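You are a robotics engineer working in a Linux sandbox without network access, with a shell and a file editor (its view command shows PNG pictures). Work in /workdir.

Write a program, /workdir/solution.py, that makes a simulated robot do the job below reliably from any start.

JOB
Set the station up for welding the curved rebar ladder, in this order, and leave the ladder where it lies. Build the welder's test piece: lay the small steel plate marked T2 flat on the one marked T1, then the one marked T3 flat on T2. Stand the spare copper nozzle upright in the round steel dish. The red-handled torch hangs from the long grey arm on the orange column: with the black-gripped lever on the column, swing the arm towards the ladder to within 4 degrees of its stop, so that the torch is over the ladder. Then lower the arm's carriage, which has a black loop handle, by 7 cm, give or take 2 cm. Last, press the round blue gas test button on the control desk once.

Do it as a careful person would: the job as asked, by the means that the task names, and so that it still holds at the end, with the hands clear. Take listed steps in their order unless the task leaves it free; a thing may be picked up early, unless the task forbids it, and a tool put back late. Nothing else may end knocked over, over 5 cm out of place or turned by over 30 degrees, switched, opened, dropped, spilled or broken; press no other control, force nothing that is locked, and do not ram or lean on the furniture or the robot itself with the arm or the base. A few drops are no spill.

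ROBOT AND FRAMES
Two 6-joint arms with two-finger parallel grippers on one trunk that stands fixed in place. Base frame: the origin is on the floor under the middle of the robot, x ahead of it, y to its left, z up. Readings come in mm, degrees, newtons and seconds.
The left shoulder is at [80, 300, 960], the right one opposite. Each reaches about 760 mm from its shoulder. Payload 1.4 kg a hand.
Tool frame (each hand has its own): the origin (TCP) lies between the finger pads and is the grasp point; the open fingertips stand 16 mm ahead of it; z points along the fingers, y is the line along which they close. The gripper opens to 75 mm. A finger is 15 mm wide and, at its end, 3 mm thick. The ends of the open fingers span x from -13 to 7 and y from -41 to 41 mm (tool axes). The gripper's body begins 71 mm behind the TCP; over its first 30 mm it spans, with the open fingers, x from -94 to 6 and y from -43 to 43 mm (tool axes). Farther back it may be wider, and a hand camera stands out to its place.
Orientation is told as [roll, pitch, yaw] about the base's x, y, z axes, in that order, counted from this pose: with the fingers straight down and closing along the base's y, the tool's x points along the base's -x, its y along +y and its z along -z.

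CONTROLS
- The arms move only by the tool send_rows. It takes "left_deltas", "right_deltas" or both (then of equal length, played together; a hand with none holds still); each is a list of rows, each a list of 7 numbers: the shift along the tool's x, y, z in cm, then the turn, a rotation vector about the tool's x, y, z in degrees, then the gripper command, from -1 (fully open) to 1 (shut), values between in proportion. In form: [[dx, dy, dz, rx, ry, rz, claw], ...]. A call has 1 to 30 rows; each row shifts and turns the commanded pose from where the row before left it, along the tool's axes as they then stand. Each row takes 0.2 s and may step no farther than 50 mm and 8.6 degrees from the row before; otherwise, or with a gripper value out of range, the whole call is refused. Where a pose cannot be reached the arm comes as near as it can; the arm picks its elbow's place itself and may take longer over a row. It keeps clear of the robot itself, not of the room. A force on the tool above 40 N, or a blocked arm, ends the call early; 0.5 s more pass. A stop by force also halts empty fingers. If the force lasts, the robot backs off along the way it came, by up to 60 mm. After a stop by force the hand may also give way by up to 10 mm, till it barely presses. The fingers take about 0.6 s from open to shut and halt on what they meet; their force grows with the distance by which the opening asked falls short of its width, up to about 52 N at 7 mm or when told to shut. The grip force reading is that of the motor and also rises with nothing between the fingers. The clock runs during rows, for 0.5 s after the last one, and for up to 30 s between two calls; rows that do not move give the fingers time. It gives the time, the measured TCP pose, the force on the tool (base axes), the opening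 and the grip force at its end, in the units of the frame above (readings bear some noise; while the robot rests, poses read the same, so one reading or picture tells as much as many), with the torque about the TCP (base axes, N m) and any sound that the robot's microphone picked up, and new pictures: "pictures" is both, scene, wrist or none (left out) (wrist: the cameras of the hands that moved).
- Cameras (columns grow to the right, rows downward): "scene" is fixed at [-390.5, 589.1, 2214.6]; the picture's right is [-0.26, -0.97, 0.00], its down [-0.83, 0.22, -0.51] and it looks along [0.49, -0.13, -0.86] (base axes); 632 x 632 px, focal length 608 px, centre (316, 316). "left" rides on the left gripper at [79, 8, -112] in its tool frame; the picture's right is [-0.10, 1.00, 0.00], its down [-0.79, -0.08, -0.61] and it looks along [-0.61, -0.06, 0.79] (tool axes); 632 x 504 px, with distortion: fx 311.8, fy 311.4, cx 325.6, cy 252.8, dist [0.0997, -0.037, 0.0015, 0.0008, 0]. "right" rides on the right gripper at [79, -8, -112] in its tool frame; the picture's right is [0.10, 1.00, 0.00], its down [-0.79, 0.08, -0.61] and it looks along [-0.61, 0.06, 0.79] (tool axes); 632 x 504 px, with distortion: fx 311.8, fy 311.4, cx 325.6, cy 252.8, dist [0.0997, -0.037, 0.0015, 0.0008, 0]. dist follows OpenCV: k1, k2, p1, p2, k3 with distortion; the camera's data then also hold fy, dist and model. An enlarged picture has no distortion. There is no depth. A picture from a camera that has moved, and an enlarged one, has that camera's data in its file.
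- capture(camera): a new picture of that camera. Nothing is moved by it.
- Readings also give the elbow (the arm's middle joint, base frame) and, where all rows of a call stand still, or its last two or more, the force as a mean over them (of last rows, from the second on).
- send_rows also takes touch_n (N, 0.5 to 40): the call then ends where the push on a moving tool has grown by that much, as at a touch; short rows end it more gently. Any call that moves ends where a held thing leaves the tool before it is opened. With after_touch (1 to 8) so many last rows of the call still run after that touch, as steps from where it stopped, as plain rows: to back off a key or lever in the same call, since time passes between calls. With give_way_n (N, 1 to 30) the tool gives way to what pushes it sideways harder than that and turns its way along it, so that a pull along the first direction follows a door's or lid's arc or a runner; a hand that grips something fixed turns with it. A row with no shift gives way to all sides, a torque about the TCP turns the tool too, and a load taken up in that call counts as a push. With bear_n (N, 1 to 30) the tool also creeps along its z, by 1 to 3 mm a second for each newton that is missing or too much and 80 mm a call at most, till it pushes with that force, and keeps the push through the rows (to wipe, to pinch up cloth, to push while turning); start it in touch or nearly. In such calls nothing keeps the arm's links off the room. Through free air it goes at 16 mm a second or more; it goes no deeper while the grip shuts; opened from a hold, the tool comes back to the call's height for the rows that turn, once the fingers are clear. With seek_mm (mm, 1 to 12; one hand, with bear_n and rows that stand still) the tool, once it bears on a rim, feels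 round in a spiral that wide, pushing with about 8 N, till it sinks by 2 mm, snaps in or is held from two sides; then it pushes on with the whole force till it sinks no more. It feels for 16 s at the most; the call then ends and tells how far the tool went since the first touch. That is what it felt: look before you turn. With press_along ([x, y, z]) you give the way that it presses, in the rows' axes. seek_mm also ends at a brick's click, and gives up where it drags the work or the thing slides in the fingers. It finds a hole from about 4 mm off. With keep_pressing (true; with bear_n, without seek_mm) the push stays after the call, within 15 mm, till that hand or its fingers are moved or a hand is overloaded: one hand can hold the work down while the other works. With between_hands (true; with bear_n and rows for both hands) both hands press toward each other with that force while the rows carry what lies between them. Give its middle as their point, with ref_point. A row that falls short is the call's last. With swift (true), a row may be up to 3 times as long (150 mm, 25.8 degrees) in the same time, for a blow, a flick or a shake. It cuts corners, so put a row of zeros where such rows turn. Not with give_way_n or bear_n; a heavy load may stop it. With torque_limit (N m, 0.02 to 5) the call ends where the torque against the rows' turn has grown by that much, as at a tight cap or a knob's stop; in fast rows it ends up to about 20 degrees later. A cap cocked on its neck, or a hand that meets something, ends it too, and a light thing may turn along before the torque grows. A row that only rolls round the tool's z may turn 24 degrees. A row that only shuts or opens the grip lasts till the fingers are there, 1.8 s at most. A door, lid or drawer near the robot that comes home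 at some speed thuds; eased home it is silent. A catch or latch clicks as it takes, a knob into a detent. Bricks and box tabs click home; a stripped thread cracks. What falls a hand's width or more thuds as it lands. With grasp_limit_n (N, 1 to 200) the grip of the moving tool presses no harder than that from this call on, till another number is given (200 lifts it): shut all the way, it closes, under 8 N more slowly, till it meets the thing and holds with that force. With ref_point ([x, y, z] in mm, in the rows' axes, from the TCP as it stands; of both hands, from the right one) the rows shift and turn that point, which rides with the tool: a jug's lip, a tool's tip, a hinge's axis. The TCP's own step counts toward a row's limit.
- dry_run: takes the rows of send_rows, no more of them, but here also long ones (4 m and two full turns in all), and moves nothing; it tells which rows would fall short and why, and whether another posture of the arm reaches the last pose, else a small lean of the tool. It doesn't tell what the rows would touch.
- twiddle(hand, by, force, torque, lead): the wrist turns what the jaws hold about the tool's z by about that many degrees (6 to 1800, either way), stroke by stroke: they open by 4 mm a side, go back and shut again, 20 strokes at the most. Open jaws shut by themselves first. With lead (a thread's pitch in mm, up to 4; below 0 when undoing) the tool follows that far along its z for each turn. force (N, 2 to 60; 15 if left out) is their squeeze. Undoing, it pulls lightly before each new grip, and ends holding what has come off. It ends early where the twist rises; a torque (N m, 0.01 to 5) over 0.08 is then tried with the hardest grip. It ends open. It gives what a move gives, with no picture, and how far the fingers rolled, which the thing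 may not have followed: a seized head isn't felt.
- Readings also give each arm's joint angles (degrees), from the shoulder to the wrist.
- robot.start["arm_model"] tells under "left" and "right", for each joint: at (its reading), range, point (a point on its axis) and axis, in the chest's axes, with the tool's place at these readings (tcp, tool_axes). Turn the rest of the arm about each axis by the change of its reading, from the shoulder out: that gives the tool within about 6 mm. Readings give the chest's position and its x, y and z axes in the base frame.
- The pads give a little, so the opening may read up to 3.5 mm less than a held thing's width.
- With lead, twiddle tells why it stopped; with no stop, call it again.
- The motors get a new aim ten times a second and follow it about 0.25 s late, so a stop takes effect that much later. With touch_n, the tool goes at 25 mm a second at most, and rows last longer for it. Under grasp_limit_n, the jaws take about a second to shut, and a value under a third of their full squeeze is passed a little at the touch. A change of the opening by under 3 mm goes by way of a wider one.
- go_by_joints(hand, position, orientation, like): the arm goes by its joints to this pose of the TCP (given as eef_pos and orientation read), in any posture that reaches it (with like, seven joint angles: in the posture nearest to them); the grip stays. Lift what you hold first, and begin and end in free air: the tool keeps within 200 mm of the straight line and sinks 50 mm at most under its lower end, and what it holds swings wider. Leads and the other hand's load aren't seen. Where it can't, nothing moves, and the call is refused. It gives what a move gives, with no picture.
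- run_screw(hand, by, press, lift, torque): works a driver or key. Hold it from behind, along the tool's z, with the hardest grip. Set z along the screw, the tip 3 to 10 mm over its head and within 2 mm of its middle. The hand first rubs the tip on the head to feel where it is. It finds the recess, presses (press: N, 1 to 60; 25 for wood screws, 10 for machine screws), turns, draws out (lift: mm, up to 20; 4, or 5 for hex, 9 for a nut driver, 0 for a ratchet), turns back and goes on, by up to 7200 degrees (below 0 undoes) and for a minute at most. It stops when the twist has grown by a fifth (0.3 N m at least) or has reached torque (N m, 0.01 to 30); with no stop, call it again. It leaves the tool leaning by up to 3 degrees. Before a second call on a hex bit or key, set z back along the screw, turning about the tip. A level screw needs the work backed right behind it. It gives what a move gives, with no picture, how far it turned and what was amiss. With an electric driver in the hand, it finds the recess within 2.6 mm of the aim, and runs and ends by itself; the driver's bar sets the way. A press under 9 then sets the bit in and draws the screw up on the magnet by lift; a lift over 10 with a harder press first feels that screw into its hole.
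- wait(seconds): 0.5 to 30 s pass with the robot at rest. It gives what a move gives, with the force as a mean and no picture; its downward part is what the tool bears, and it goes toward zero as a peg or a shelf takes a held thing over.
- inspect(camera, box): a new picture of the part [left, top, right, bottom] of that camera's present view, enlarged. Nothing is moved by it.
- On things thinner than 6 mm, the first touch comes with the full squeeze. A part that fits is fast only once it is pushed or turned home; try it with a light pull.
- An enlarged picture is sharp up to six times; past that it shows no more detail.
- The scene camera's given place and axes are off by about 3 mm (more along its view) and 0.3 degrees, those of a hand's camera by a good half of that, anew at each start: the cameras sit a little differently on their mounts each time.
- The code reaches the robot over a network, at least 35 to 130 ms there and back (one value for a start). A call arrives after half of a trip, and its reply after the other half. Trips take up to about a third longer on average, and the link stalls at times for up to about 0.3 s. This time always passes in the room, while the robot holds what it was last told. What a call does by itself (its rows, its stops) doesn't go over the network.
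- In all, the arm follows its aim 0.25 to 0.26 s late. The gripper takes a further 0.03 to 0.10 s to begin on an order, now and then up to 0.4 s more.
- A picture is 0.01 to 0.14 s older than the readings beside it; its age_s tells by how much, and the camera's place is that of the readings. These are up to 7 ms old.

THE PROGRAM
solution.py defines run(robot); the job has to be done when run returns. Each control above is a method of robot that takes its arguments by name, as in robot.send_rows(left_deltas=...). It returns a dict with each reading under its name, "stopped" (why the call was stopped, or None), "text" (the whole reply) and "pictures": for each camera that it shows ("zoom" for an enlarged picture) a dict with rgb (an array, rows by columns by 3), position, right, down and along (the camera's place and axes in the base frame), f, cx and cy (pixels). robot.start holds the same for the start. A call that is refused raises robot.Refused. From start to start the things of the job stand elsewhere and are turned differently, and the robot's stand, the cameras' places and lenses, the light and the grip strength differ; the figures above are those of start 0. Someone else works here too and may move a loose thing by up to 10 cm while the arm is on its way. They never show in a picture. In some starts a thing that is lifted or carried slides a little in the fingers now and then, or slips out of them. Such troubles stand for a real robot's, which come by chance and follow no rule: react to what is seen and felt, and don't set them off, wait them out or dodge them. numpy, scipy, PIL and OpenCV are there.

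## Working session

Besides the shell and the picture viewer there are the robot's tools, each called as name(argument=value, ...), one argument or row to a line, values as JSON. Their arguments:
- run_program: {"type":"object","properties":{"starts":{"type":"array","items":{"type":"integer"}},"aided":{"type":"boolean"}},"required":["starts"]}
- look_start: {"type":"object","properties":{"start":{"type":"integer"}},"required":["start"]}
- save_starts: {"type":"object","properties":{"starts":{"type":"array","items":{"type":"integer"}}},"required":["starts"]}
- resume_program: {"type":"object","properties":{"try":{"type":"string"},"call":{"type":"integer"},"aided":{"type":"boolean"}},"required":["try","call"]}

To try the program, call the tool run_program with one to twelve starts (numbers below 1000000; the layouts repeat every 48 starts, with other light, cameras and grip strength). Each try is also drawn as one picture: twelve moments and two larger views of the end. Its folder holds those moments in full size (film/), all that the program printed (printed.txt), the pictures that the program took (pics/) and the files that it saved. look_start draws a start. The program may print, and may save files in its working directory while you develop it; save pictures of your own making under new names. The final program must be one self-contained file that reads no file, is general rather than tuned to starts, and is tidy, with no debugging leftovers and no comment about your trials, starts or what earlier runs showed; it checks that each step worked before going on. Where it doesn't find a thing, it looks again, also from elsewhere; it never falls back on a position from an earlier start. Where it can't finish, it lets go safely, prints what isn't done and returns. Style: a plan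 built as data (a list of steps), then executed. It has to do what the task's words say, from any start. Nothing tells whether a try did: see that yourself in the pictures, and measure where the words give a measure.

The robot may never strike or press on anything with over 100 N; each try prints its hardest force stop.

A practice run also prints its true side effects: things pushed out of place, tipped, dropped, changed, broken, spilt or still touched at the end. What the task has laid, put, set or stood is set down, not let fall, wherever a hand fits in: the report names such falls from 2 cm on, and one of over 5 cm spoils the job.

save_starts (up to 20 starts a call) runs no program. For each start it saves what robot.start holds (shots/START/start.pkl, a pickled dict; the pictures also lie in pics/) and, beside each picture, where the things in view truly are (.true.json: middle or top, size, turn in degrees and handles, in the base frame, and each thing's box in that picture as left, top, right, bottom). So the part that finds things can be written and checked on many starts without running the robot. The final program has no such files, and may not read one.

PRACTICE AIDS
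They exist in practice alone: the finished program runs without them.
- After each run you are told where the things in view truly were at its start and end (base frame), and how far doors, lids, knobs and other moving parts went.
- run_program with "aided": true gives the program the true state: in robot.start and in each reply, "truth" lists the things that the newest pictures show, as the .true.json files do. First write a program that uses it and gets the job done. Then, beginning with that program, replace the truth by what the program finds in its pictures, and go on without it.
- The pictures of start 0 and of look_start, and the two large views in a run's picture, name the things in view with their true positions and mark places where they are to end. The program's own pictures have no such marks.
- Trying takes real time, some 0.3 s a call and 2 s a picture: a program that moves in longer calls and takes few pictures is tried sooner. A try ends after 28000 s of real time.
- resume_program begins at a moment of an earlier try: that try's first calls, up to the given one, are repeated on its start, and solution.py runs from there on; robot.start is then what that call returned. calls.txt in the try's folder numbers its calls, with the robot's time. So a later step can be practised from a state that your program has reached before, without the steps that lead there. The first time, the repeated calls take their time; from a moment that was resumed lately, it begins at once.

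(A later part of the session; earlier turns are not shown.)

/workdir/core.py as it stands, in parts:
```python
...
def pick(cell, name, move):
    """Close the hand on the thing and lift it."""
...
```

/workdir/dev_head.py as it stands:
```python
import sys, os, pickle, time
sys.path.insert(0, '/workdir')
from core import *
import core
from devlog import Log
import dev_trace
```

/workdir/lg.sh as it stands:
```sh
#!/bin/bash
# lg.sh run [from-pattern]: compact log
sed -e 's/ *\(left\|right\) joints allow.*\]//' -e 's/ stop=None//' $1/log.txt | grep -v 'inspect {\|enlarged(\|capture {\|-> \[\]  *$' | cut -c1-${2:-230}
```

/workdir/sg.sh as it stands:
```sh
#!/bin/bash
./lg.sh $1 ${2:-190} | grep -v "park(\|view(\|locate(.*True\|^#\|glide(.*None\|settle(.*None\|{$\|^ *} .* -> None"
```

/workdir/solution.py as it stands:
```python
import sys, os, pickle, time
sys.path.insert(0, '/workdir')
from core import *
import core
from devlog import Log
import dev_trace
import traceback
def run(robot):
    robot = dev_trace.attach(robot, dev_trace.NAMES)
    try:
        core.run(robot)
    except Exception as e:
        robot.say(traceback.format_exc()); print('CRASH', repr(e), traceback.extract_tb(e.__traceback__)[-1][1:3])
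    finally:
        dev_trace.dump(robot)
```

```bash
cd /workdir && grep -H "leant\|CRASH\|Traceback" runs/029_*/log.txt | cut -c1-200; for s in 5 13 27; do echo == $s; ./sg.sh runs/029_start$s 170 | grep -v "^ *fit .*sup=\(0.9\|1.0\)\|best_goal\|} carry\|} find" | head -48; done
```

```text
== 5
 take_note( [T1 T2 T3 nozzle dish] [view6 [37.3,-866.5,900.0] 150] [view7 [200.1,-704.0,900.0] 150] [view8 [363.0,-541.6,900.0] 150] [view9 [525.8,-379.2,900.0] 150] [vie
} survey -> [dish nozzle T1 T2 T3]  [6s]
 plan_move( T2 arr(180, 4, 4) arr(180,) ) -> Move(6 right open=66.0 lean=44 at=[2.0, 0.0, 2.0] spot=None)  [5s]
  take_note( [T1] [view19 [418.4,-410.0,900.0] 150] ) -> [T1] T1<418.8 -410.2 900.0 y98 t0.0> 
  take_note( [T2] [view21 [624.4,-347.8,900.0] 150] ) -> [T2] T2<624.2 -347.6 900.0 y46 t0.0> 
 plan_move( T2 arr(180, 4, 4) arr(180,) ) -> Move(6 right open=66.0 lean=40 at=[1.0, 0.0, 2.0] spot=None)  [5s]
  home_in( right view24 T2 ) -> True  
  check_hold( view35 ) -> None Load(T2 [8.2,0.0,15.8,-0.0,-140.1,-0.0]) 
  carry( <418.8 -410.2 910.0 y-82 t0.0> ) RAISED Trouble('the right arm was stopped: stopped in row 11 (right hand): the held thing left the tool; the commanded pose is n
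 deliver( T1 ) RAISED Trouble('the right arm was stopped: stopped in row 11 (right hand): the held thing left the tool; the commanded pose is now the measured one')
put_on( T2 T1 ) RAISED Trouble('the right arm was stopped: stopped in row 11 (right hand): the held thing left the tool; the commanded pose is now the measured one')
  take_note( [T2] [view42 [565.6,-368.8,900.0] 150] ) -> [T2] T2<586.6 -360.3 900.0 y16 t0.0> 
 plan_move( T2 arr(180, 4, 4) arr(180,) ) -> Move(2 right open=66.0 lean=20 at=[-9.0, 0.0, 2.0] spot=None)  [5s]
  take_note( [T1] [view44 [418.8,-410.2,900.0] 150] ) -> [T1] T1<418.9 -410.2 900.0 y98 t0.0> 
  take_note( [T2] [view46 [586.6,-360.3,900.0] 150] ) -> [T2] T2<586.7 -360.3 900.0 y16 t0.0> 
 plan_move( T2 arr(180, 4, 4) arr(180,) ) -> Move(2 right open=66.0 lean=20 at=[-9.0, 0.0, 2.0] spot=None)  [6s]
    fit view49 <586.7 -360.3 900.0 y16 t0.0> -> Fit(<586.8 -359.4 900.0 y16 t0.0> sup=0.20 shown=1.00) moved [0.3,0.8,0.0,0.0,0.0,0.2]
  home_in( right view49 T2 ) -> False  
 pick( T2 Move(2 right open=66.0 lean=20 at=[-9.0, 0.0, 2.0] spot=None) ) RAISED Trouble('T2 is no longer where it was')
put_on( T2 T1 ) RAISED Trouble('T2 is no longer where it was')
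  take_note( [T2] [view54 [586.7,-360.3,900.0] 150] ) -> [T2] T2<603.2 -301.9 900.0 y16 t0.0> 
 plan_move( T2 arr(180, 4, 4) arr(180,) ) -> Move(3 right open=66.0 lean=28 at=[-1.0, 0.0, 2.0] spot=None)  [5s]
  take_note( [T1] [view56 [418.9,-410.2,900.0] 150] ) -> [T1] T1<418.8 -410.1 900.0 y98 t0.0> 
  take_note( [T2] [view58 [603.2,-301.9,900.0] 150] ) -> [T2] T2<603.2 -301.9 900.0 y16 t0.0> 
 plan_move( T2 arr(180, 4, 4) arr(180,) ) -> Move(3 right open=66.0 lean=28 at=[-1.0, 0.0, 2.0] spot=None)  [5s]
  home_in( right view61 T2 ) -> True  
  check_hold( view69 ) -> None Load(T2 [5.8,0.0,16.7,-0.0,-152.0,-0.0]) 
     fit view72 <419.2 -404.7 954.4 y97 t152.7> -> Fit(<419.6 -405.7 954.7 y97 t152.5> sup=0.82 shown=0.61) moved [-1.0,0.2,0.2,0.0,-0.3,0.0]
   check_hold( view72 ) -> None Load(T2 [5.8,0.0,16.7,-0.0,-152.0,-0.0]) 
  home_in( right view72 T1 ) -> True  
  } set_down -> True  
  take_note( [T2] [view81 [419.7,-410.8,910.0] 150] ) -> [T2] T2<420.0 -412.3 910.0 y99 t0.0> 
 plan_move( T3 arr(180, 4, 4) arr(180,) ) -> Move(1 right open=66.0 lean=20 at=[-2.0, 0.0, 2.0] spot=None)  [5s]
  take_note( [T2] [view83 [420.0,-412.3,910.0] 150] ) -> [T2] T2<420.0 -412.3 910.0 y99 t0.0> 
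  take_note( [T3] [view85 [291.0,-580.7,900.0] 150] ) -> [T3] T3<291.1 -581.3 900.0 y119 t0.0> 
 plan_move( T3 arr(180, 4, 4) arr(180,) ) -> Move(1 right open=66.0 lean=20 at=[-2.0, 0.0, 2.0] spot=None)  [5s]
  home_in( right view89 T3 ) -> True  
  check_hold( view99 ) -> None Load(T3 [4.4,0.0,18.0,-0.0,-160.3,-0.0]) 
     fit view101 <416.9 -407.1 969.6 y99 t160.8> -> Fit(<417.0 -407.2 969.8 y99 t160.7> sup=0.87 shown=0.63) moved [-0.2,0.1,-0.1,0.0,-0.1,0.0]
   check_hold( view101 ) -> None Load(T3 [4.4,0.0,18.0,-0.0,-160.3,-0.0]) 
    fit view101 <420.0 -412.3 910.0 y99 t0.0> -> Fit(<421.2 -411.9 909.3 y99 t0.0> sup=0.76 shown=0.34) moved [0.2,-1.3,-0.7,0.0,0.0,-0.4]
  home_in( right view101 T2 ) -> True  
  } set_down -> True  
  take_note( [T3] [view110 [421.2,-411.9,920.0] 150] ) -> [T3] T3<420.0 -410.7 920.0 y99 t0.0> 
 plan_move( nozzle arr(612, 4, 4) arr(612,) ) -> Move(2 right open=60 lean=48 at=[4.0, 0.0, 27.0] spot=None)  
  take_note( [dish] [view112 [255.5,-878.3,900.0] 150] ) -> [dish] dish<253.9 -878.8 900.0 y0 t0.0> 
  take_note( [nozzle] [view114 [28.9,-798.9,900.0] 150] ) -> [nozzle] nozzle<28.4 -798.9 900.0 y0 t0.0> 
 plan_move( nozzle arr(612, 4, 4) arr(612,) ) -> Move(2 right open=60 lean=48 at=[4.0, 0.0, 27.0] spot=None)  
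== 13
 take_note( [T1 T2 T3 nozzle dish] [view5 [28.8,-854.7,900.0] 150] [view6 [191.7,-692.4,900.0] 150] [view7 [354.6,-530.0,900.0] 150] [view8 [517.6,-367.7,900.0] 150] [vie
} survey -> [dish T1 T2 T3 nozzle]  [6s]
 plan_move( T2 arr(180, 4, 4) arr(180,) ) -> Move(1 right open=66.0 lean=20 at=[-2.0, 0.0, 2.0] spot=None)  [4s]
  take_note( [T1] [view17 [466.7,-553.3,900.0] 150] ) -> [T1] T1<466.7 -553.7 900.0 y169 t0.0> 
  take_note( [T2] [view19 [482.4,-436.1,900.0] 150] ) -> [T2] T2<482.2 -436.1 900.0 y11 t0.0> 
 plan_move( T2 arr(180, 4, 4) arr(180,) ) -> Move(1 right open=66.0 lean=20 at=[-2.0, 0.0, 2.0] spot=None)  [4s]
    fit view23 <482.2 -436.1 900.0 y11 t0.0> -> Fit(<481.4 -442.4 900.2 y10 t0.0> sup=0.14 shown=1.00) moved [-1.9,-6.1,0.2,0.0,0.0,-0.2]
  home_in( right view23 T2 ) -> False  
 pick( T2 Move(1 right open=66.0 lean=20 at=[-2.0, 0.0, 2.0] spot=None) ) RAISED Trouble('T2 is no longer where it was')
put_on( T2 T1 ) RAISED Trouble('T2 is no longer where it was')
  take_note( [T2] [view29 [482.2,-436.1,900.0] 150] ) -> [T2] T2<533.7 -435.2 900.0 y11 t0.0> 
 plan_move( T2 arr(180, 4, 4) arr(180,) ) -> Move(1 right open=66.0 lean=20 at=[-2.0, 0.0, 2.0] spot=None)  [4s]
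  take_note( [T1] [view31 [466.7,-553.7,900.0] 150] ) -> [T1] T1<466.7 -553.8 900.0 y169 t0.0> 
  take_note( [T2] [view33 [533.7,-435.2,900.0] 150] ) -> [T2] T2<533.9 -435.6 900.0 y11 t0.0> 
 plan_move( T2 arr(180, 4, 4) arr(180,) ) -> Move(1 right open=66.0 lean=20 at=[-2.0, 0.0, 2.0] spot=None)  [4s]
  home_in( right view36 T2 ) -> True  
  check_hold( view45 ) -> None Load(T2 [6.3,0.0,17.3,-0.0,-159.8,-0.0]) 
     fit view49 <464.3 -551.8 958.9 y169 t159.9> -> Fit(<465.5 -552.0 959.8 y169 t160.1> sup=0.86 shown=0.63) moved [-1.4,0.1,-0.4,0.0,0.2,-0.0]
   check_hold( view49 ) -> None Load(T2 [6.3,0.0,17.3,-0.0,-159.8,-0.0]) 
  home_in( right view49 T1 ) -> True  
  } set_down -> True  
  take_note( [T2] [view58 [467.3,-553.4,910.0] 150] ) -> [T2] T2<466.1 -553.6 910.0 y169 t0.0> 
 plan_move( T3 arr(180, 4, 4) arr(180,) ) -> Move(1 right open=66.0 lean=20 at=[-2.0, 0.0, 2.0] spot=None)  [4s]
  take_note( [T2] [view60 [466.1,-553.6,910.0] 150] ) -> [T2] T2<466.1 -553.7 910.0 y169 t0.0> 
  take_note( [T3] [view62 [351.7,-624.7,900.0] 150] ) -> [T3] T3<351.6 -625.0 900.0 y99 t0.0> 
 plan_move( T3 arr(180, 4, 4) arr(180,) ) -> Move(1 right open=66.0 lean=20 at=[-2.0, 0.0, 2.0] spot=None)  [4s]
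  home_in( right view67 T3 ) -> True  
  check_hold( view74 ) -> None Load(T3 [5.3,0.0,19.1,-0.0,-160.1,-0.0]) 
     fit view76 <460.4 -553.4 966.8 y169 t160.9> -> Fit(<460.5 -553.4 966.9 y169 t160.7> sup=0.85 shown=0.65) moved [-0.1,-0.0,-0.1,-0.0,-0.1,0.0]
   check_hold( view76 ) -> None Load(T3 [5.3,0.0,19.1,-0.0,-160.1,-0.0]) 
  home_in( right view76 T2 ) -> True  
  } set_down -> True  
  take_note( [T3] [view86 [466.0,-553.8,920.0] 150] ) -> [T3] T3<464.8 -552.3 920.0 y170 t0.0> 
 plan_move( nozzle arr(612, 4, 4) arr(612,) ) -> Move(0 right open=60 lean=30 at=[-0.0, 0.0, 27.0] spot=None)  [3s]
  take_note( [dish] [view88 [169.5,-676.1,900.0] 150] ) -> [dish] dish<165.2 -667.2 900.0 y0 t0.0> 
  take_note( [nozzle] [view90 [43.4,-836.8,900.0] 150] ) -> [nozzle] nozzle<43.6 -834.4 900.0 y0 t0.0> 
 plan_move( nozzle arr(612, 4, 4) arr(612,) ) -> Move(0 right open=60 lean=30 at=[-0.0, 0.0, 27.0] spot=None)  [3s]
  home_in( right view95 nozzle ) -> True  
  check_hold( view102 ) -> None Load(nozzle [20.5,0.0,39.7,-0.0,-150.0,-0.0]) 
   check_hold( view106 ) -> None Load(nozzle [20.5,0.0,39.7,-0.0,-150.0,-0.0]) 
    fit view106 <165.2 -667.2 900.0 y0 t0.0> -> Fit(<168.8 -673.2 900.0 y0 t0.0> sup=0.81 shown=0.71) moved [3.6,-5.9,0.0,0.0,0.0,0.0]
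  home_in( right view106 dish ) -> True  
  } set_down -> True  
  take_note( [nozzle] [view114 [168.8,-673.2,914.0] 150] ) -> [nozzle] nozzle<169.4 -675.4 914.0 y0 t0.0> 
  locate( left view118 ) -> False  
  locate( left view121 ) -> False  
  read_swing(<865.1 204.4 0.0 y-45 t0.0> view123 ) -> 24.08  
   locate( left view126 ) -> False  
== 27
 take_note( [T1 T2 T3 nozzle dish] [view5 [636.8,-483.6,900.0] 150] [view6 [636.2,-253.6,900.0] 150] [view7 [635.6,-23.6,900.0] 150] [view8 [635.0,206.4,900.0] 150] [view
} survey -> [T1 nozzle dish T2 T3]  [6s]
 plan_move( T2 arr(180, 4, 4) arr(180,) ) -> Move(22 left open=75.0 lean=54 at=[-0.0, -9.0, 2.0] spot=None)  
  take_note( [T1] [view19 [677.7,73.1,900.0] 150] ) -> [T1] T1<677.4 73.5 900.0 y32 t0.0> 
  take_note( [T2] [view21 [733.2,230.6,900.0] 150] ) -> [T2] T2<732.7 231.1 900.0 y63 t0.0> 
 plan_move( T2 arr(180, 4, 4) arr(180,) ) -> Move(23 left open=75.0 lean=54 at=[-0.0, -9.0, 2.0] spot=None)  
  home_in( left view25 T2 ) -> True  
  settle(left 4 ) RAISED Trouble('the left arm was stopped: stopped in row 1 (left hand): the held thing left the tool; the commanded pose is now the measured one')
 pick( T2 Move(23 left open=75.0 lean=54 at=[-0.0, -9.0, 2.0] spot=None) ) RAISED Trouble('the left arm was stopped: stopped in row 1 (left hand): the held thing left the
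put_on( T2 T1 ) RAISED Trouble('the left arm was stopped: stopped in row 1 (left hand): the held thing left the tool; the commanded pose is now the measured one')
  take_note( [T2] [view48 [739.1,231.4,900.0] 150] ) -> [T2] T2<715.7 240.4 900.0 y64 t0.0> 
 plan_move( T2 arr(180, 4, 4) arr(180,) ) -> Move(16 left open=75.0 lean=51 at=[-0.0, -3.0, 2.0] spot=None)  
  take_note( [T1] [view50 [677.4,73.5,900.0] 150] ) -> [T1] T1<677.3 73.5 900.0 y32 t0.0> 
  take_note( [T2] [view52 [715.7,240.4,900.0] 150] ) -> [T2] T2<715.5 240.5 900.0 y64 t0.0> 
 plan_move( T2 arr(180, 4, 4) arr(180,) ) -> Move(16 left open=75.0 lean=51 at=[-0.0, -3.0, 2.0] spot=None)  
  home_in( left view55 T2 ) -> True  
    fit view79 <704.1 247.8 947.0 y154 t129.7> -> Fit(<704.3 247.5 947.5 y154 t127.8> sup=0.89 shown=0.56) moved [-0.5,-0.2,-0.1,-0.0,-1.9,-0.0]
  check_hold( view79 ) -> None Load(T2 [3.6,0.0,19.2,97.2,-97.2,-45.9]) 
     fit view82 <663.9 84.7 954.0 y142 t129.4> -> Fit(<664.4 84.6 954.3 y142 t127.7> sup=0.74 shown=0.56) moved [-0.5,0.2,0.1,0.0,-1.8,-0.0]
   check_hold( view82 ) -> None Load(T2 [3.6,0.0,19.2,97.2,-97.2,-45.9]) 
  home_in( left view82 T1 ) -> True  
  } set_down -> True  
  take_note( [T2] [view92 [679.8,71.1,910.0] 150] ) -> [T2] T2<680.5 71.3 910.0 y53 t0.0> 
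 plan_move( T3 arr(180, 4, 4) arr(180,) ) -> None  
  take_note( [T3] [view97 [735.5,-39.9,900.0] 150] ) -> [T3] T3<735.1 -40.4 900.0 y70 t0.0> 
 plan_move( T3 arr(180, 4, 4) arr(180,) ) -> None  
  plan_push( T3 ) -> [244.21 right <754.2 -59.1 914.0 y89 t122.0> <683.4 -64.7 914.0 y89 t122.0>]  
   take_note( [T3] [view99 [735.1,-40.4,900.0] 150] ) -> [T3] T3<735.2 -40.1 900.0 y70 t0.0> 
  plan_push( T3 ) -> [244.97 right <754.3 -58.8 914.0 y89 t122.0> <683.5 -64.4 914.0 y89 t122.0>]  
  take_note( [T3] [view113 [735.2,-40.1,900.0] 150] ) -> [T3] T3<674.7 -49.5 900.0 y66 t0.0> 
 plan_move( T3 arr(180, 4, 4) arr(180,) ) -> None  
  take_note( [T3] [view115 [674.7,-49.5,900.0] 150] ) -> [T3] T3<674.2 -49.3 900.0 y66 t0.0> 
 plan_move( T3 arr(180, 4, 4) arr(180,) ) -> None  
  plan_push( T3 ) -> [206.92 left <699.5 -0.5 916.7 y62 t122.0> <670.2 -65.2 916.7 y62 t122.0>]  [2s]
   take_note( [T3] [view119 [674.2,-49.3,900.0] 150] ) -> [T3] T3<675.0 -48.6 900.0 y66 t0.0> 
  plan_push( T3 ) -> [207.69 left <697.0 -6.5 916.7 y-112 t122.0> <667.9 -71.2 916.7 y-112 t122.0>]  [3s]
  take_note( [T3] [view133 [675.0,-48.6,900.0] 150] ) -> [T3] T3<650.7 -87.7 900.0 y50 t0.0> 
 plan_move( T3 arr(180, 4, 4) arr(180,) ) -> None  
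  take_note( [T3] [view135 [650.7,-87.7,900.0] 150] ) -> [T3] T3<650.7 -88.0 900.0 y50 t0.0> 
 plan_move( T3 arr(180, 4, 4) arr(180,) ) -> None  
  plan_push( T3 ) -> [191.74 right <680.9 -100.5 919.1 y-162 t134.0> <612.3 -82.0 919.1 y-162 t134.0>]  [3s]
   take_note( [T3] [view137 [650.7,-88.0,900.0] 150] ) -> [T3] T3<650.7 -87.9 900.0 y50 t0.0> 
  plan_push( T3 ) -> [191.75 right <680.9 -100.5 919.1 y-162 t134.0> <612.3 -81.9 919.1 y-162 t134.0>]  [3s]
  take_note( [T3] [view149 [650.7,-87.9,900.0] 150] ) -> [T3] T3<597.7 -74.2 900.0 y47 t0.0> 
 plan_move( T3 arr(180, 4, 4) arr(180,) ) -> Move(12 left open=75.0 lean=51 at=[-0.0, -3.0, 2.0] spot=None)  
  take_note( [T2] [view153 [680.5,71.3,910.0] 150] ) -> [T2] T2<680.3 71.2 910.0 y53 t0.0> 
  take_note( [T3] [view155 [597.7,-74.2,900.0] 150] ) -> [T3] T3<597.1 -73.4 900.0 y47 t0.0> 
 plan_move( T3 arr(180, 4, 4) arr(180,) ) -> Move(12 left open=75.0 lean=51 at=[-0.0, -3.0, 2.0] spot=None)  
```

```bash
cd /workdir && cat > st.py <<'E'
"""settle statistics and oddities of runs"""
import sys,re,numpy as np
for run in sys.argv[1:]:
    log=open(run+'/log.txt').read()
    S=[(float(w),np.array(eval(v)),int(c)) for w,v,c in re.findall(r'settle\(\w+ (\S+) \) -> None (\[.*?\]) calls=(\d+)',log)]
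    bad=[(w,v[:3].tolist()) for w,v,c in S if c>=8]
    F=max(np.linalg.norm(eval(f)) for f in re.findall(r' F=(\[.*?\])',log))
    slow=re.findall(r'^ *(?:} )?(plan_\w+|best_goal).*\[(\d+)s\]',log,re.M)
    print(run[5:],'settles',len(S),'calls',sum(c for *_,c in S),'failed',bad,f'Fmax {F:.0f}','leant',log.count('leant'),'picks',log.count(' pick( ')-len(re.findall(r' pick\( .*RAISED',log)),'pushes',len(re.findall(r' push\( .*{',log)),'slow',[s for s in slow if int(s[1])>8])
E
python3 st.py runs/029_*
```

```text
029_start13 settles 24 calls 23 failed [] Fmax 27 leant 0 picks 4 pushes 0 slow []
029_start14 settles 23 calls 52 failed [(1.5, [2.5, -0.5, 0.2]), (1.5, [-2.1, -0.1, -1.5])] Fmax 21 leant 0 picks 3 pushes 0 slow []
029_start2 settles 23 calls 26 failed [] Fmax 29 leant 0 picks 3 pushes 0 slow []
029_start27 settles 29 calls 72 failed [(0.8, [-0.4, -0.5, 0.9]), (0.8, [1.1, -0.4, 0.4]), (1.5, [2.4, -0.1, 0.2])] Fmax 20 leant 0 picks 4 pushes 3 slow []
029_start4 settles 23 calls 43 failed [(1.5, [1.6, 0.4, 0.9])] Fmax 19 leant 0 picks 3 pushes 0 slow []
029_start5 settles 28 calls 36 failed [] Fmax 27 leant 0 picks 5 pushes 0 slow []
```

```bash
cd /workdir && ls && wc -l src/*.py && cat build.sh mk.sh e5.py
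```

```text
__pycache__
build.sh
cal.py
cal2.py
core.py
dev.py
dev_head.py
dev_trace.py
devlog.py
e1.py
e2.py
e3.py
e4.py
e5.py
e6.py
e7.py
e8.py
e9.py
ed.py
fallback_solution.py
kin.py
lg.sh
lint.py
mk.sh
mont.py
o1.txt
o2.txt
pics
reach.py
runs
sg.sh
shots
solution.py
src
src_v1
st.py
start0
sv.py
t1.py
t10.py
t11.py
t12.py
t13.py
t14.py
t15.py
t16.py
t17.py
t18.py
t19.py
t2.py
t20.py
t21.py
t22.py
t23.py
t24.py
t25.py
t26.py
t27.py
t28.py
t29.py
t3.py
t30.py
t31.py
t32.py
t33.py
t34.py
t35.py
t36.py
t4.py
t5.py
t6.py
t7.py
t8.py
t9.py
tab.py
v
views006.pkl
  194 src/a_base.py
   68 src/b_station.py
  256 src/c_arm.py
  332 src/d_vision.py
  129 src/e_room.py
  270 src/f_cell.py
  198 src/g_planning.py
  209 src/h_handling.py
  208 src/i_controls.py
   88 src/j_plan.py
 1952 total
#!/bin/bash
# build.sh [extra files]: concatenates the parts
cd /workdir; cat src/[a-y]_*.py > core.py; cat core.py "$@" > solution.py
#!/bin/bash
# mk.sh file: development build
cd /workdir; cat src/[a-y]_*.py > core.py; cat dev_head.py "$@" > solution.py; python3 -c "import core"; python3 lint.py core.py; python3 lint.py solution.py
import traceback
def run(robot):
    robot = dev_trace.attach(robot, dev_trace.NAMES)
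    try:
        core.run(robot)
    except Exception as e:
        robot.say(traceback.format_exc()); print('CRASH', repr(e), traceback.extract_tb(e.__traceback__)[-1][1:3])
    finally:
        dev_trace.dump(robot)
```

run_program(
  starts=[15,16,17,19,20,21],
  aided=true,
)

```text
start 15: the program ran to its end; ended at 365 s after 191 calls; force stops 0; side effects: none; picture: runs/030_start15/film.png
truly, at the start (base frame, mm): steel test coupon middle [481.0, -472.0, 905.0], turned -59.0 degrees; steel test coupon middle [406.0, -413.0, 905.0], turned 118.0 degrees; steel test coupon middle [337.0, -559.0, 905.0], turned 98.0 degrees; copper gas nozzle middle [49.0, -805.0, 936.0], turned 109.0 degrees; steel parts dish middle [218.0, -701.0, 921.0], turned -25.0 degrees; torch swing lever middle [867.0, 197.0, 1192.0], turned to 25.0 degrees (shut 0.0, open 32.0); torch lift carriage middle [840.0, 162.0, 1257.0], slid to 90.0 (shut -8.0, open 100.0); gas test button middle [525.0, 217.0, 930.0], slid to -0.0 (shut 0.0, open 5.0); curved rebar ladder middle [707.0, -1407.0, 913.0], turned 135.0 degrees; return button middle [395.0, 347.0, 930.0], slid to -0.0 (shut 0.0, open 5.0); bend button middle [460.0, 282.0, 930.0], slid to -0.0 (shut 0.0, open 5.0); welder switch middle [459.0, 411.0, 938.0], turned to 0.0 degrees (shut 0.0, open 76.0); emergency stop button middle [269.0, 481.0, 960.0], slid to 0.0 (shut 0.0, open 7.0); current dial middle [524.0, 346.0, 941.0], turned to 0.0 degrees (shut 0.0, open 240.0); clamp valve knob middle [589.0, 281.0, 938.0], turned to 0.0 degrees (shut 0.0, open 76.0); ribbed cross bar middle [455.0, -670.0, 904.0], turned -133.0 degrees
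truly, at the end (base frame, mm): steel test coupon middle [406.0, -412.0, 915.0], turned -63.0 degrees; steel test coupon middle [406.0, -413.0, 905.0], turned 118.0 degrees; steel test coupon middle [407.0, -409.0, 925.0], turned 118.0 degrees; copper gas nozzle middle [223.0, -705.0, 951.0], turned 131.0 degrees; steel parts dish middle [219.0, -701.0, 921.0], turned -25.0 degrees; torch swing lever middle [865.0, 200.0, 1192.0], turned to 0.0 degrees (shut 0.0, open 32.0); torch lift carriage middle [826.0, 179.0, 1190.0], slid to 22.7 (shut -8.0, open 100.0); gas test button middle [525.0, 217.0, 930.0], slid to -0.0 (shut 0.0, open 5.0); curved rebar ladder middle [707.0, -1407.0, 913.0], turned 135.0 degrees; emergency stop button middle [269.0, 481.0, 960.0], slid to 0.0 (shut 0.0, open 7.0); air gauge needle middle [348.0, 569.0, 988.0], turned to -0.0 degrees (shut 0.0, open 270.0); ammeter needle middle [404.0, 513.0, 988.0], turned to -0.0 degrees (shut 0.0, open 270.0); main switch middle [394.0, 476.0, 938.0], turned to 0.0 degrees (shut 0.0, open 76.0); return button middle [395.0, 347.0, 930.0], slid to -0.0 (shut 0.0, open 5.0); ribbed cross bar middle [455.0, -670.0, 904.0], turned -133.0 degrees; air supply lever middle [167.0, 611.0, 893.0], turned to 0.0 degrees (shut 0.0, open 90.0)
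truly, parts that move: torch swing lever turns from 0 (shut) to 32 (open) degrees: 25 at the start, -0 to 25 on the way, 0 at the end; torch lift carriage slides from -8 (shut) to 100 (open) mm: 90 at the start, 22.7 to 90 on the way, 22.7 at the end; gas test button slides from 0 (shut) to 5 (open) mm: -0 at the start, -0 to 5 on the way, -0 at the end; return button slides from 0 (shut) to 5 (open) mm: -0 at the start, -0 to -0 on the way, -0 at the end; bend button slides from 0 (shut) to 5 (open) mm: -0 at the start, -0 to -0 on the way, -0 at the end; welder switch turns from 0 (shut) to 76 (open) degrees: 0 at the start, 0 to 0 on the way, 0 at the end; emergency stop button slides from 0 (shut) to 7 (open) mm: 0 at the start, 0 to 0 on the way, 0 at the end; current dial turns from 0 (shut) to 240 (open) degrees: 0 at the start, 0 to 0 on the way, 0 at the end

start 16: the program ran to its end; ended at 341 s after 194 calls; force stops 0; side effects: none; picture: runs/030_start16/film.png
truly, at the start (base frame, mm): steel test coupon middle [508.0, -291.0, 905.0], turned 100.0 degrees; steel test coupon middle [450.0, -528.0, 905.0], turned 26.0 degrees; steel test coupon middle [359.0, -613.0, 905.0], turned 36.0 degrees; copper gas nozzle middle [62.0, -649.0, 936.0], turned -107.0 degrees; steel parts dish middle [211.0, -566.0, 921.0], turned -61.0 degrees; torch swing lever middle [867.0, 268.0, 1192.0], turned to 25.0 degrees (shut 0.0, open 32.0); torch lift carriage middle [840.0, 233.0, 1257.0], slid to 90.0 (shut -8.0, open 100.0); gas test button middle [525.0, 288.0, 930.0], slid to -0.0 (shut 0.0, open 5.0); curved rebar ladder middle [707.0, -1336.0, 913.0], turned 135.0 degrees; return button middle [395.0, 418.0, 930.0], slid to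 -0.0 (shut 0.0, open 5.0); bend button middle [460.0, 353.0, 930.0], slid to -0.0 (shut 0.0, open 5.0); welder switch middle [459.0, 482.0, 938.0], turned to 0.0 degrees (shut 0.0, open 76.0); current dial middle [524.0, 416.0, 941.0], turned to 0.0 degrees (shut 0.0, open 240.0); ribbed cross bar middle [434.0, -619.0, 904.0], turned -133.0 degrees; emergency stop button middle [269.0, 552.0, 960.0], slid to 0.0 (shut 0.0, open 7.0); main switch middle [394.0, 547.0, 938.0], turned to 0.0 degrees (shut 0.0, open 76.0)
truly, at the end (base frame, mm): steel test coupon middle [451.0, -527.0, 915.0], turned 26.0 degrees; steel test coupon middle [450.0, -528.0, 905.0], turned 26.0 degrees; steel test coupon middle [452.0, -527.0, 925.0], turned 26.0 degrees; copper gas nozzle middle [213.0, -573.0, 951.0], turned -84.0 degrees; steel parts dish middle [211.0, -566.0, 921.0], turned -61.0 degrees; torch swing lever middle [865.0, 270.0, 1192.0], turned to 0.0 degrees (shut 0.0, open 32.0); torch lift carriage middle [826.0, 250.0, 1188.0], slid to 21.0 (shut -8.0, open 100.0); gas test button middle [525.0, 288.0, 930.0], slid to -0.0 (shut 0.0, open 5.0); curved rebar ladder middle [707.0, -1336.0, 913.0], turned 135.0 degrees; emergency stop button middle [269.0, 552.0, 960.0], slid to 0.0 (shut 0.0, open 7.0); return button middle [395.0, 418.0, 930.0], slid to -0.0 (shut 0.0, open 5.0); main switch middle [394.0, 547.0, 938.0], turned to 0.0 degrees (shut 0.0, open 76.0); ammeter needle middle [404.0, 584.0, 988.0], turned to -0.0 degrees (shut 0.0, open 270.0); air gauge needle middle [348.0, 640.0, 988.0], turned to -0.0 degrees (shut 0.0, open 270.0); welder switch middle [459.0, 482.0, 938.0], turned to 0.0 degrees (shut 0.0, open 76.0); bend button middle [460.0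, 353.0, 930.0], slid to -0.0 (shut 0.0, open 5.0)
truly, parts that move: torch swing lever turns from 0 (shut) to 32 (open) degrees: 25 at the start, -0 to 25 on the way, 0 at the end; torch lift carriage slides from -8 (shut) to 100 (open) mm: 90 at the start, 21 to 90 on the way, 21 at the end; gas test button slides from 0 (shut) to 5 (open) mm: -0 at the start, -0 to 5 on the way, -0 at the end; return button slides from 0 (shut) to 5 (open) mm: -0 at the start, -0 to -0 on the way, -0 at the end; bend button slides from 0 (shut) to 5 (open) mm: -0 at the start, -0 to -0 on the way, -0 at the end; welder switch turns from 0 (shut) to 76 (open) degrees: 0 at the start, 0 to 0 on the way, 0 at the end; current dial turns from 0 (shut) to 240 (open) degrees: 0 at the start, 0 to 0 on the way, 0 at the end; emergency stop button slides from 0 (shut) to 7 (open) mm: 0 at the start, 0 to 0 on the way, 0 at the end

start 17: the program ran to its end; ended at 433 s after 229 calls; force stops 0; side effects: none; picture: runs/030_start17/film.png
truly, at the start (base frame, mm): steel test coupon middle [531.0, 99.0, 905.0], turned 116.0 degrees; steel test coupon middle [508.0, -1.0, 905.0], turned -7.0 degrees; steel test coupon middle [518.0, -93.0, 905.0], turned 52.0 degrees; copper gas nozzle middle [694.0, -426.0, 936.0], turned 149.0 degrees; steel parts dish middle [580.0, -310.0, 921.0], turned 8.0 degrees; torch swing lever middle [273.0, 952.0, 1192.0], turned to 25.0 degrees (shut 0.0, open 32.0); torch lift carriage middle [279.0, 909.0, 1257.0], slid to 90.0 (shut -8.0, open 100.0); curved rebar ladder middle [1295.0, -295.0, 913.0], turned 180.0 degrees; wire brush middle [605.0, 460.0, 920.0], turned -87.0 degrees; spanner middle [665.0, 390.0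, 904.0], turned -96.0 degrees
truly, at the end (base frame, mm): steel test coupon middle [509.0, -1.0, 915.0], turned 174.0 degrees; steel test coupon middle [508.0, -1.0, 905.0], turned -7.0 degrees; steel test coupon middle [513.0, 0.0, 925.0], turned -6.0 degrees; copper gas nozzle middle [584.0, -310.0, 951.0], turned 150.0 degrees; steel parts dish middle [580.0, -310.0, 921.0], turned 8.0 degrees; torch swing lever middle [270.0, 953.0, 1192.0], turned to 0.0 degrees (shut 0.0, open 32.0); torch lift carriage middle [257.0, 911.0, 1189.0], slid to 22.0 (shut -8.0, open 100.0); gas test button middle [18.0, 725.0, 930.0], slid to -0.0 (shut 0.0, open 5.0); curved rebar ladder middle [1295.0, -295.0, 913.0], turned 180.0 degrees; weld button middle [110.0, 725.0, 930.0], slid to -0.0 (shut 0.0, open 5.0); wire brush middle [605.0, 460.0, 920.0], turned -87.0 degrees; pusher valve knob middle [110.0, 815.0, 938.0], turned to 0.0 degrees (shut 0.0, open 76.0); torch arm middle [336.0, 852.0, 1274.0], slid to 100.0 (shut 0.0, open 220.0); spanner middle [665.0, 390.0, 904.0], turned -96.0 degrees; clamp valve knob middle [18.0, 815.0, 938.0], turned to 0.0 degrees (shut 0.0, open 76.0)
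truly, parts that move: torch swing lever turns from 0 (shut) to 32 (open) degrees: 25 at the start, -0 to 25 on the way, 0 at the end; torch lift carriage slides from -8 (shut) to 100 (open) mm: 90 at the start, 22 to 90 on the way, 22 at the end; pusher valve knob turns from 0 (shut) to 76 (open) degrees: 0 at the start, 0 to 0 on the way, 0 at the end; clamp valve knob turns from 0 (shut) to 76 (open) degrees: 0 at the start, 0 to 0 on the way, 0 at the end; gas test button slides from 0 (shut) to 5 (open) mm: -0 at the start, -0 to 5 on the way, -0 at the end; weld button slides from 0 (shut) to 5 (open) mm: -0 at the start, -0 to -0 on the way, -0 at the end; near outer centring finger slides from 0 (shut) to 170 (open) mm: 0 at the start, 0 to 0 on the way, 0 at the end; bend button slides from 0 (shut) to 5 (open) mm: -0 at the start, -0 to -0 on the way, -0 at the end
lay plate T2 on T1: T2 is no longer where it was

start 19: the program ran to its end; ended at 951 s after 497 calls; force stops 1, the hardest at 40 N; side effects: dish was pushed out of place; picture: runs/030_start19/film.png
truly, at the start (base frame, mm): steel test coupon middle [457.0, -533.0, 905.0], turned -71.0 degrees; steel test coupon middle [375.0, -583.0, 905.0], turned 93.0 degrees; steel test coupon middle [282.0, -648.0, 905.0], turned -2.0 degrees; copper gas nozzle middle [13.0, -892.0, 936.0], turned -17.0 degrees; steel parts dish middle [109.0, -827.0, 921.0], turned -38.0 degrees; torch swing lever middle [867.0, 197.0, 1192.0], turned to 25.0 degrees (shut 0.0, open 32.0); torch lift carriage middle [840.0, 162.0, 1257.0], slid to 90.0 (shut -8.0, open 100.0); curved rebar ladder middle [707.0, -1407.0, 913.0], turned 135.0 degrees; return button middle [395.0, 347.0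, 930.0], slid to -0.0 (shut 0.0, open 5.0); welder switch middle [459.0, 411.0, 938.0], turned to 0.0 degrees (shut 0.0, open 76.0); emergency stop button middle [269.0, 481.0, 960.0], slid to 0.0 (shut 0.0, open 7.0); current dial middle [524.0, 346.0, 941.0], turned to 0.0 degrees (shut 0.0, open 240.0); ribbed cross bar middle [335.0, -723.0, 904.0], turned -133.0 degrees; main switch middle [394.0, 476.0, 938.0], turned to 0.0 degrees (shut 0.0, open 76.0); ribbed cross bar middle [365.0, -735.0, 904.0], turned -134.0 degrees; clamp valve knob middle [589.0, 281.0, 938.0], turned to 0.0 degrees (shut 0.0, open 76.0)
truly, at the end (base frame, mm): steel test coupon middle [372.0, -583.0, 915.0], turned -87.0 degrees; steel test coupon middle [375.0, -583.0, 905.0], turned 93.0 degrees; steel test coupon middle [373.0, -582.0, 925.0], turned -87.0 degrees; copper gas nozzle middle [239.0, -570.0, 951.0], turned -28.0 degrees; steel parts dish middle [236.0, -565.0, 921.0], turned -23.0 degrees; torch swing lever middle [865.0, 200.0, 1192.0], turned to 0.0 degrees (shut 0.0, open 32.0); torch lift carriage middle [826.0, 179.0, 1192.0], slid to 24.5 (shut -8.0, open 100.0); gas test button middle [525.0, 217.0, 930.0], slid to -0.0 (shut 0.0, open 5.0); curved rebar ladder middle [707.0, -1407.0, 913.0], turned 135.0 degrees; emergency stop button middle [269.0, 481.0, 960.0], slid to 0.0 (shut 0.0, open 7.0); main switch middle [394.0, 476.0, 938.0], turned to 0.0 degrees (shut 0.0, open 76.0); return button middle [395.0, 347.0, 930.0], slid to -0.0 (shut 0.0, open 5.0); air supply lever middle [167.0, 611.0, 893.0], turned to 0.0 degrees (shut 0.0, open 90.0); welder switch middle [459.0, 411.0, 938.0], turned to 0.0 degrees (shut 0.0, open 76.0); bend button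 middle [460.0, 282.0, 930.0], slid to -0.0 (shut 0.0, open 5.0); current dial middle [524.0, 346.0, 941.0], turned to 0.0 degrees (shut 0.0, open 240.0)
truly, parts that move: torch swing lever turns from 0 (shut) to 32 (open) degrees: 25 at the start, -0 to 25 on the way, 0 at the end; torch lift carriage slides from -8 (shut) to 100 (open) mm: 90 at the start, 24.5 to 90 on the way, 24.5 at the end; return button slides from 0 (shut) to 5 (open) mm: -0 at the start, -0 to -0 on the way, -0 at the end; welder switch turns from 0 (shut) to 76 (open) degrees: 0 at the start, 0 to 0 on the way, 0 at the end; emergency stop button slides from 0 (shut) to 7 (open) mm: 0 at the start, 0 to 0 on the way, 0 at the end; current dial turns from 0 (shut) to 240 (open) degrees: 0 at the start, 0 to 0 on the way, 0 at the end; main switch turns from 0 (shut) to 76 (open) degrees: 0 at the start, 0 to 0 on the way, 0 at the end; clamp valve knob turns from 0 (shut) to 76 (open) degrees: 0 at the start, 0 to 0 on the way, 0 at the end
stand the nozzle in the dish: there is no clear way for the right arm
stand the nozzle in the dish: there is no clear way for the right arm
stand the nozzle in the dish: there is no clear way for the right arm
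stand the nozzle in the dish: there is no clear way for the right arm
stand the nozzle in the dish: there is no clear way for the right arm
stand the nozzle in the dish: the right arm was stopped: stopped in row 1 (right hand): the held thing left the tool; the commanded pose is now the measured one
stand the nozzle in the dish: nozzle cannot be brought onto dish
lower the carriage: the left arm was stopped: stopped in row 3 (left hand): the force on the tool passed its limit at 40 N (the readings are from after the stop); the commanded pose is now the measured one

start 20: the program ran to its end; ended at 402 s after 221 calls; force stops 0; side effects: none; picture: runs/030_start20/film.png
truly, at the start (base frame, mm): steel test coupon middle [540.0, -19.0, 905.0], turned -142.0 degrees; steel test coupon middle [633.0, 67.0, 905.0], turned 106.0 degrees; steel test coupon middle [588.0, -158.0, 905.0], turned -56.0 degrees; copper gas nozzle middle [642.0, -450.0, 936.0], turned 84.0 degrees; steel parts dish middle [553.0, -327.0, 921.0], turned -94.0 degrees; torch swing lever middle [423.0, 902.0, 1192.0], turned to 25.0 degrees (shut 0.0, open 32.0); torch lift carriage middle [429.0, 859.0, 1257.0], slid to 90.0 (shut -8.0, open 100.0); gas test button middle [168.0, 675.0, 930.0], slid to -0.0 (shut 0.0, open 5.0); curved rebar ladder middle [1445.0, -345.0, 913.0], turned 180.0 degrees; wire brush middle [755.0, 410.0, 920.0], turned -87.0 degrees; ribbed cross bar middle [653.0, -124.0, 904.0], turned -88.0 degrees; weld button middle [260.0, 675.0, 930.0], slid to -0.0 (shut 0.0, open 5.0); spanner middle [815.0, 340.0, 904.0], turned -96.0 degrees; ribbed cross bar middle [683.0, -112.0, 904.0], turned -89.0 degrees
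truly, at the end (base frame, mm): steel test coupon middle [638.0, 67.0, 915.0], turned -74.0 degrees; steel test coupon middle [633.0, 67.0, 905.0], turned 106.0 degrees; steel test coupon middle [639.0, 66.0, 925.0], turned -64.0 degrees; copper gas nozzle middle [558.0, -326.0, 951.0], turned 83.0 degrees; steel parts dish middle [553.0, -327.0, 921.0], turned -94.0 degrees; torch swing lever middle [420.0, 903.0, 1192.0], turned to 0.0 degrees (shut 0.0, open 32.0); torch lift carriage middle [407.0, 861.0, 1186.0], slid to 19.0 (shut -8.0, open 100.0); gas test button middle [168.0, 675.0, 930.0], slid to -0.0 (shut 0.0, open 5.0); curved rebar ladder middle [1445.0, -345.0, 913.0], turned 180.0 degrees; weld button middle [260.0, 675.0, 930.0], slid to -0.0 (shut 0.0, open 5.0); pusher valve knob middle [260.0, 765.0, 938.0], turned to 0.0 degrees (shut 0.0, open 76.0); bend button middle [76.0, 675.0, 930.0], slid to -0.0 (shut 0.0, open 5.0); clamp valve knob middle [168.0, 765.0, 938.0], turned to 0.0 degrees (shut 0.0, open 76.0); current dial middle [76.0, 765.0, 941.0], turned to 0.0 degrees (shut 0.0, open 240.0); return button middle [-16.0, 675.0, 930.0], slid to -0.0 (shut 0.0, open 5.0); torch arm middle [486.0, 802.0, 1271.0], slid to 100.0 (shut 0.0, open 220.0)
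truly, parts that move: torch swing lever turns from 0 (shut) to 32 (open) degrees: 25 at the start, 0 to 25 on the way, 0 at the end; torch lift carriage slides from -8 (shut) to 100 (open) mm: 90 at the start, 19 to 90 on the way, 19 at the end; gas test button slides from 0 (shut) to 5 (open) mm: -0 at the start, -0 to 5 on the way, -0 at the end; weld button slides from 0 (shut) to 5 (open) mm: -0 at the start, -0 to -0 on the way, -0 at the end; pusher valve knob turns from 0 (shut) to 76 (open) degrees: 0 at the start, 0 to 0 on the way, 0 at the end; bend button slides from 0 (shut) to 5 (open) mm: -0 at the start, -0 to -0 on the way, -0 at the end; clamp valve knob turns from 0 (shut) to 76 (open) degrees: 0 at the start, 0 to 0 on the way, 0 at the end; current dial turns from 0 (shut) to 240 (open) degrees: 0 at the start, 0 to 0 on the way, 0 at the end

start 21: the program ran to its end; ended at 461 s after 247 calls; force stops 0; side effects: none; picture: runs/030_start21/film.png
truly, at the start (base frame, mm): steel test coupon middle [625.0, 136.0, 905.0], turned 25.0 degrees; steel test coupon middle [614.0, 46.0, 905.0], turned -79.0 degrees; steel test coupon middle [451.0, -74.0, 905.0], turned 113.0 degrees; copper gas nozzle middle [504.0, -441.0, 936.0], turned 43.0 degrees; steel parts dish middle [522.0, -262.0, 921.0], turned 124.0 degrees; torch swing lever middle [273.0, 952.0, 1192.0], turned to 25.0 degrees (shut 0.0, open 32.0); torch lift carriage middle [279.0, 909.0, 1257.0], slid to 90.0 (shut -8.0, open 100.0); gas test button middle [18.0, 725.0, 930.0], slid to -0.0 (shut 0.0, open 5.0); curved rebar ladder middle [1295.0, -295.0, 913.0], turned 180.0 degrees; wire brush middle [605.0, 460.0, 920.0], turned -87.0 degrees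; spanner middle [665.0, 390.0, 904.0], turned -96.0 degrees
truly, at the end (base frame, mm): steel test coupon middle [616.0, 45.0, 915.0], turned -58.0 degrees; steel test coupon middle [614.0, 46.0, 905.0], turned -79.0 degrees; steel test coupon middle [620.0, 43.0, 925.0], turned 122.0 degrees; copper gas nozzle middle [528.0, -260.0, 951.0], turned 66.0 degrees; steel parts dish middle [522.0, -262.0, 921.0], turned 124.0 degrees; torch swing lever middle [270.0, 953.0, 1192.0], turned to 0.0 degrees (shut 0.0, open 32.0); torch lift carriage middle [257.0, 911.0, 1194.0], slid to 26.7 (shut -8.0, open 100.0); gas test button middle [18.0, 725.0, 930.0], slid to -0.0 (shut 0.0, open 5.0); curved rebar ladder middle [1295.0, -295.0, 913.0], turned 180.0 degrees; weld button middle [110.0, 725.0, 930.0], slid to -0.0 (shut 0.0, open 5.0); wire brush middle [605.0, 460.0, 920.0], turned -87.0 degrees; pusher valve knob middle [110.0, 815.0, 938.0], turned to 0.0 degrees (shut 0.0, open 76.0); torch arm middle [336.0, 852.0, 1278.0], slid to 100.0 (shut 0.0, open 220.0); spanner middle [665.0, 390.0, 904.0], turned -96.0 degrees; clamp valve knob middle [18.0, 815.0, 938.0], turned to 0.0 degrees (shut 0.0, open 76.0)
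truly, parts that move: torch swing lever turns from 0 (shut) to 32 (open) degrees: 25 at the start, -0 to 25 on the way, 0 at the end; torch lift carriage slides from -8 (shut) to 100 (open) mm: 90 at the start, 26.7 to 90 on the way, 26.7 at the end; gas test button slides from 0 (shut) to 5 (open) mm: -0 at the start, -0 to 5 on the way, -0 at the end; weld button slides from 0 (shut) to 5 (open) mm: -0 at the start, -0 to -0 on the way, -0 at the end; pusher valve knob turns from 0 (shut) to 76 (open) degrees: 0 at the start, 0 to 0 on the way, 0 at the end; clamp valve knob turns from 0 (shut) to 76 (open) degrees: 0 at the start, 0 to 0 on the way, 0 at the end; near outer centring finger slides from 0 (shut) to 170 (open) mm: 0 at the start, 0 to 0 on the way, 0 at the end; bend button slides from 0 (shut) to 5 (open) mm: -0 at the start, -0 to -0 on the way, -0 at the end
swing the torch arm to its stop: the left hand cannot reach along its way
```

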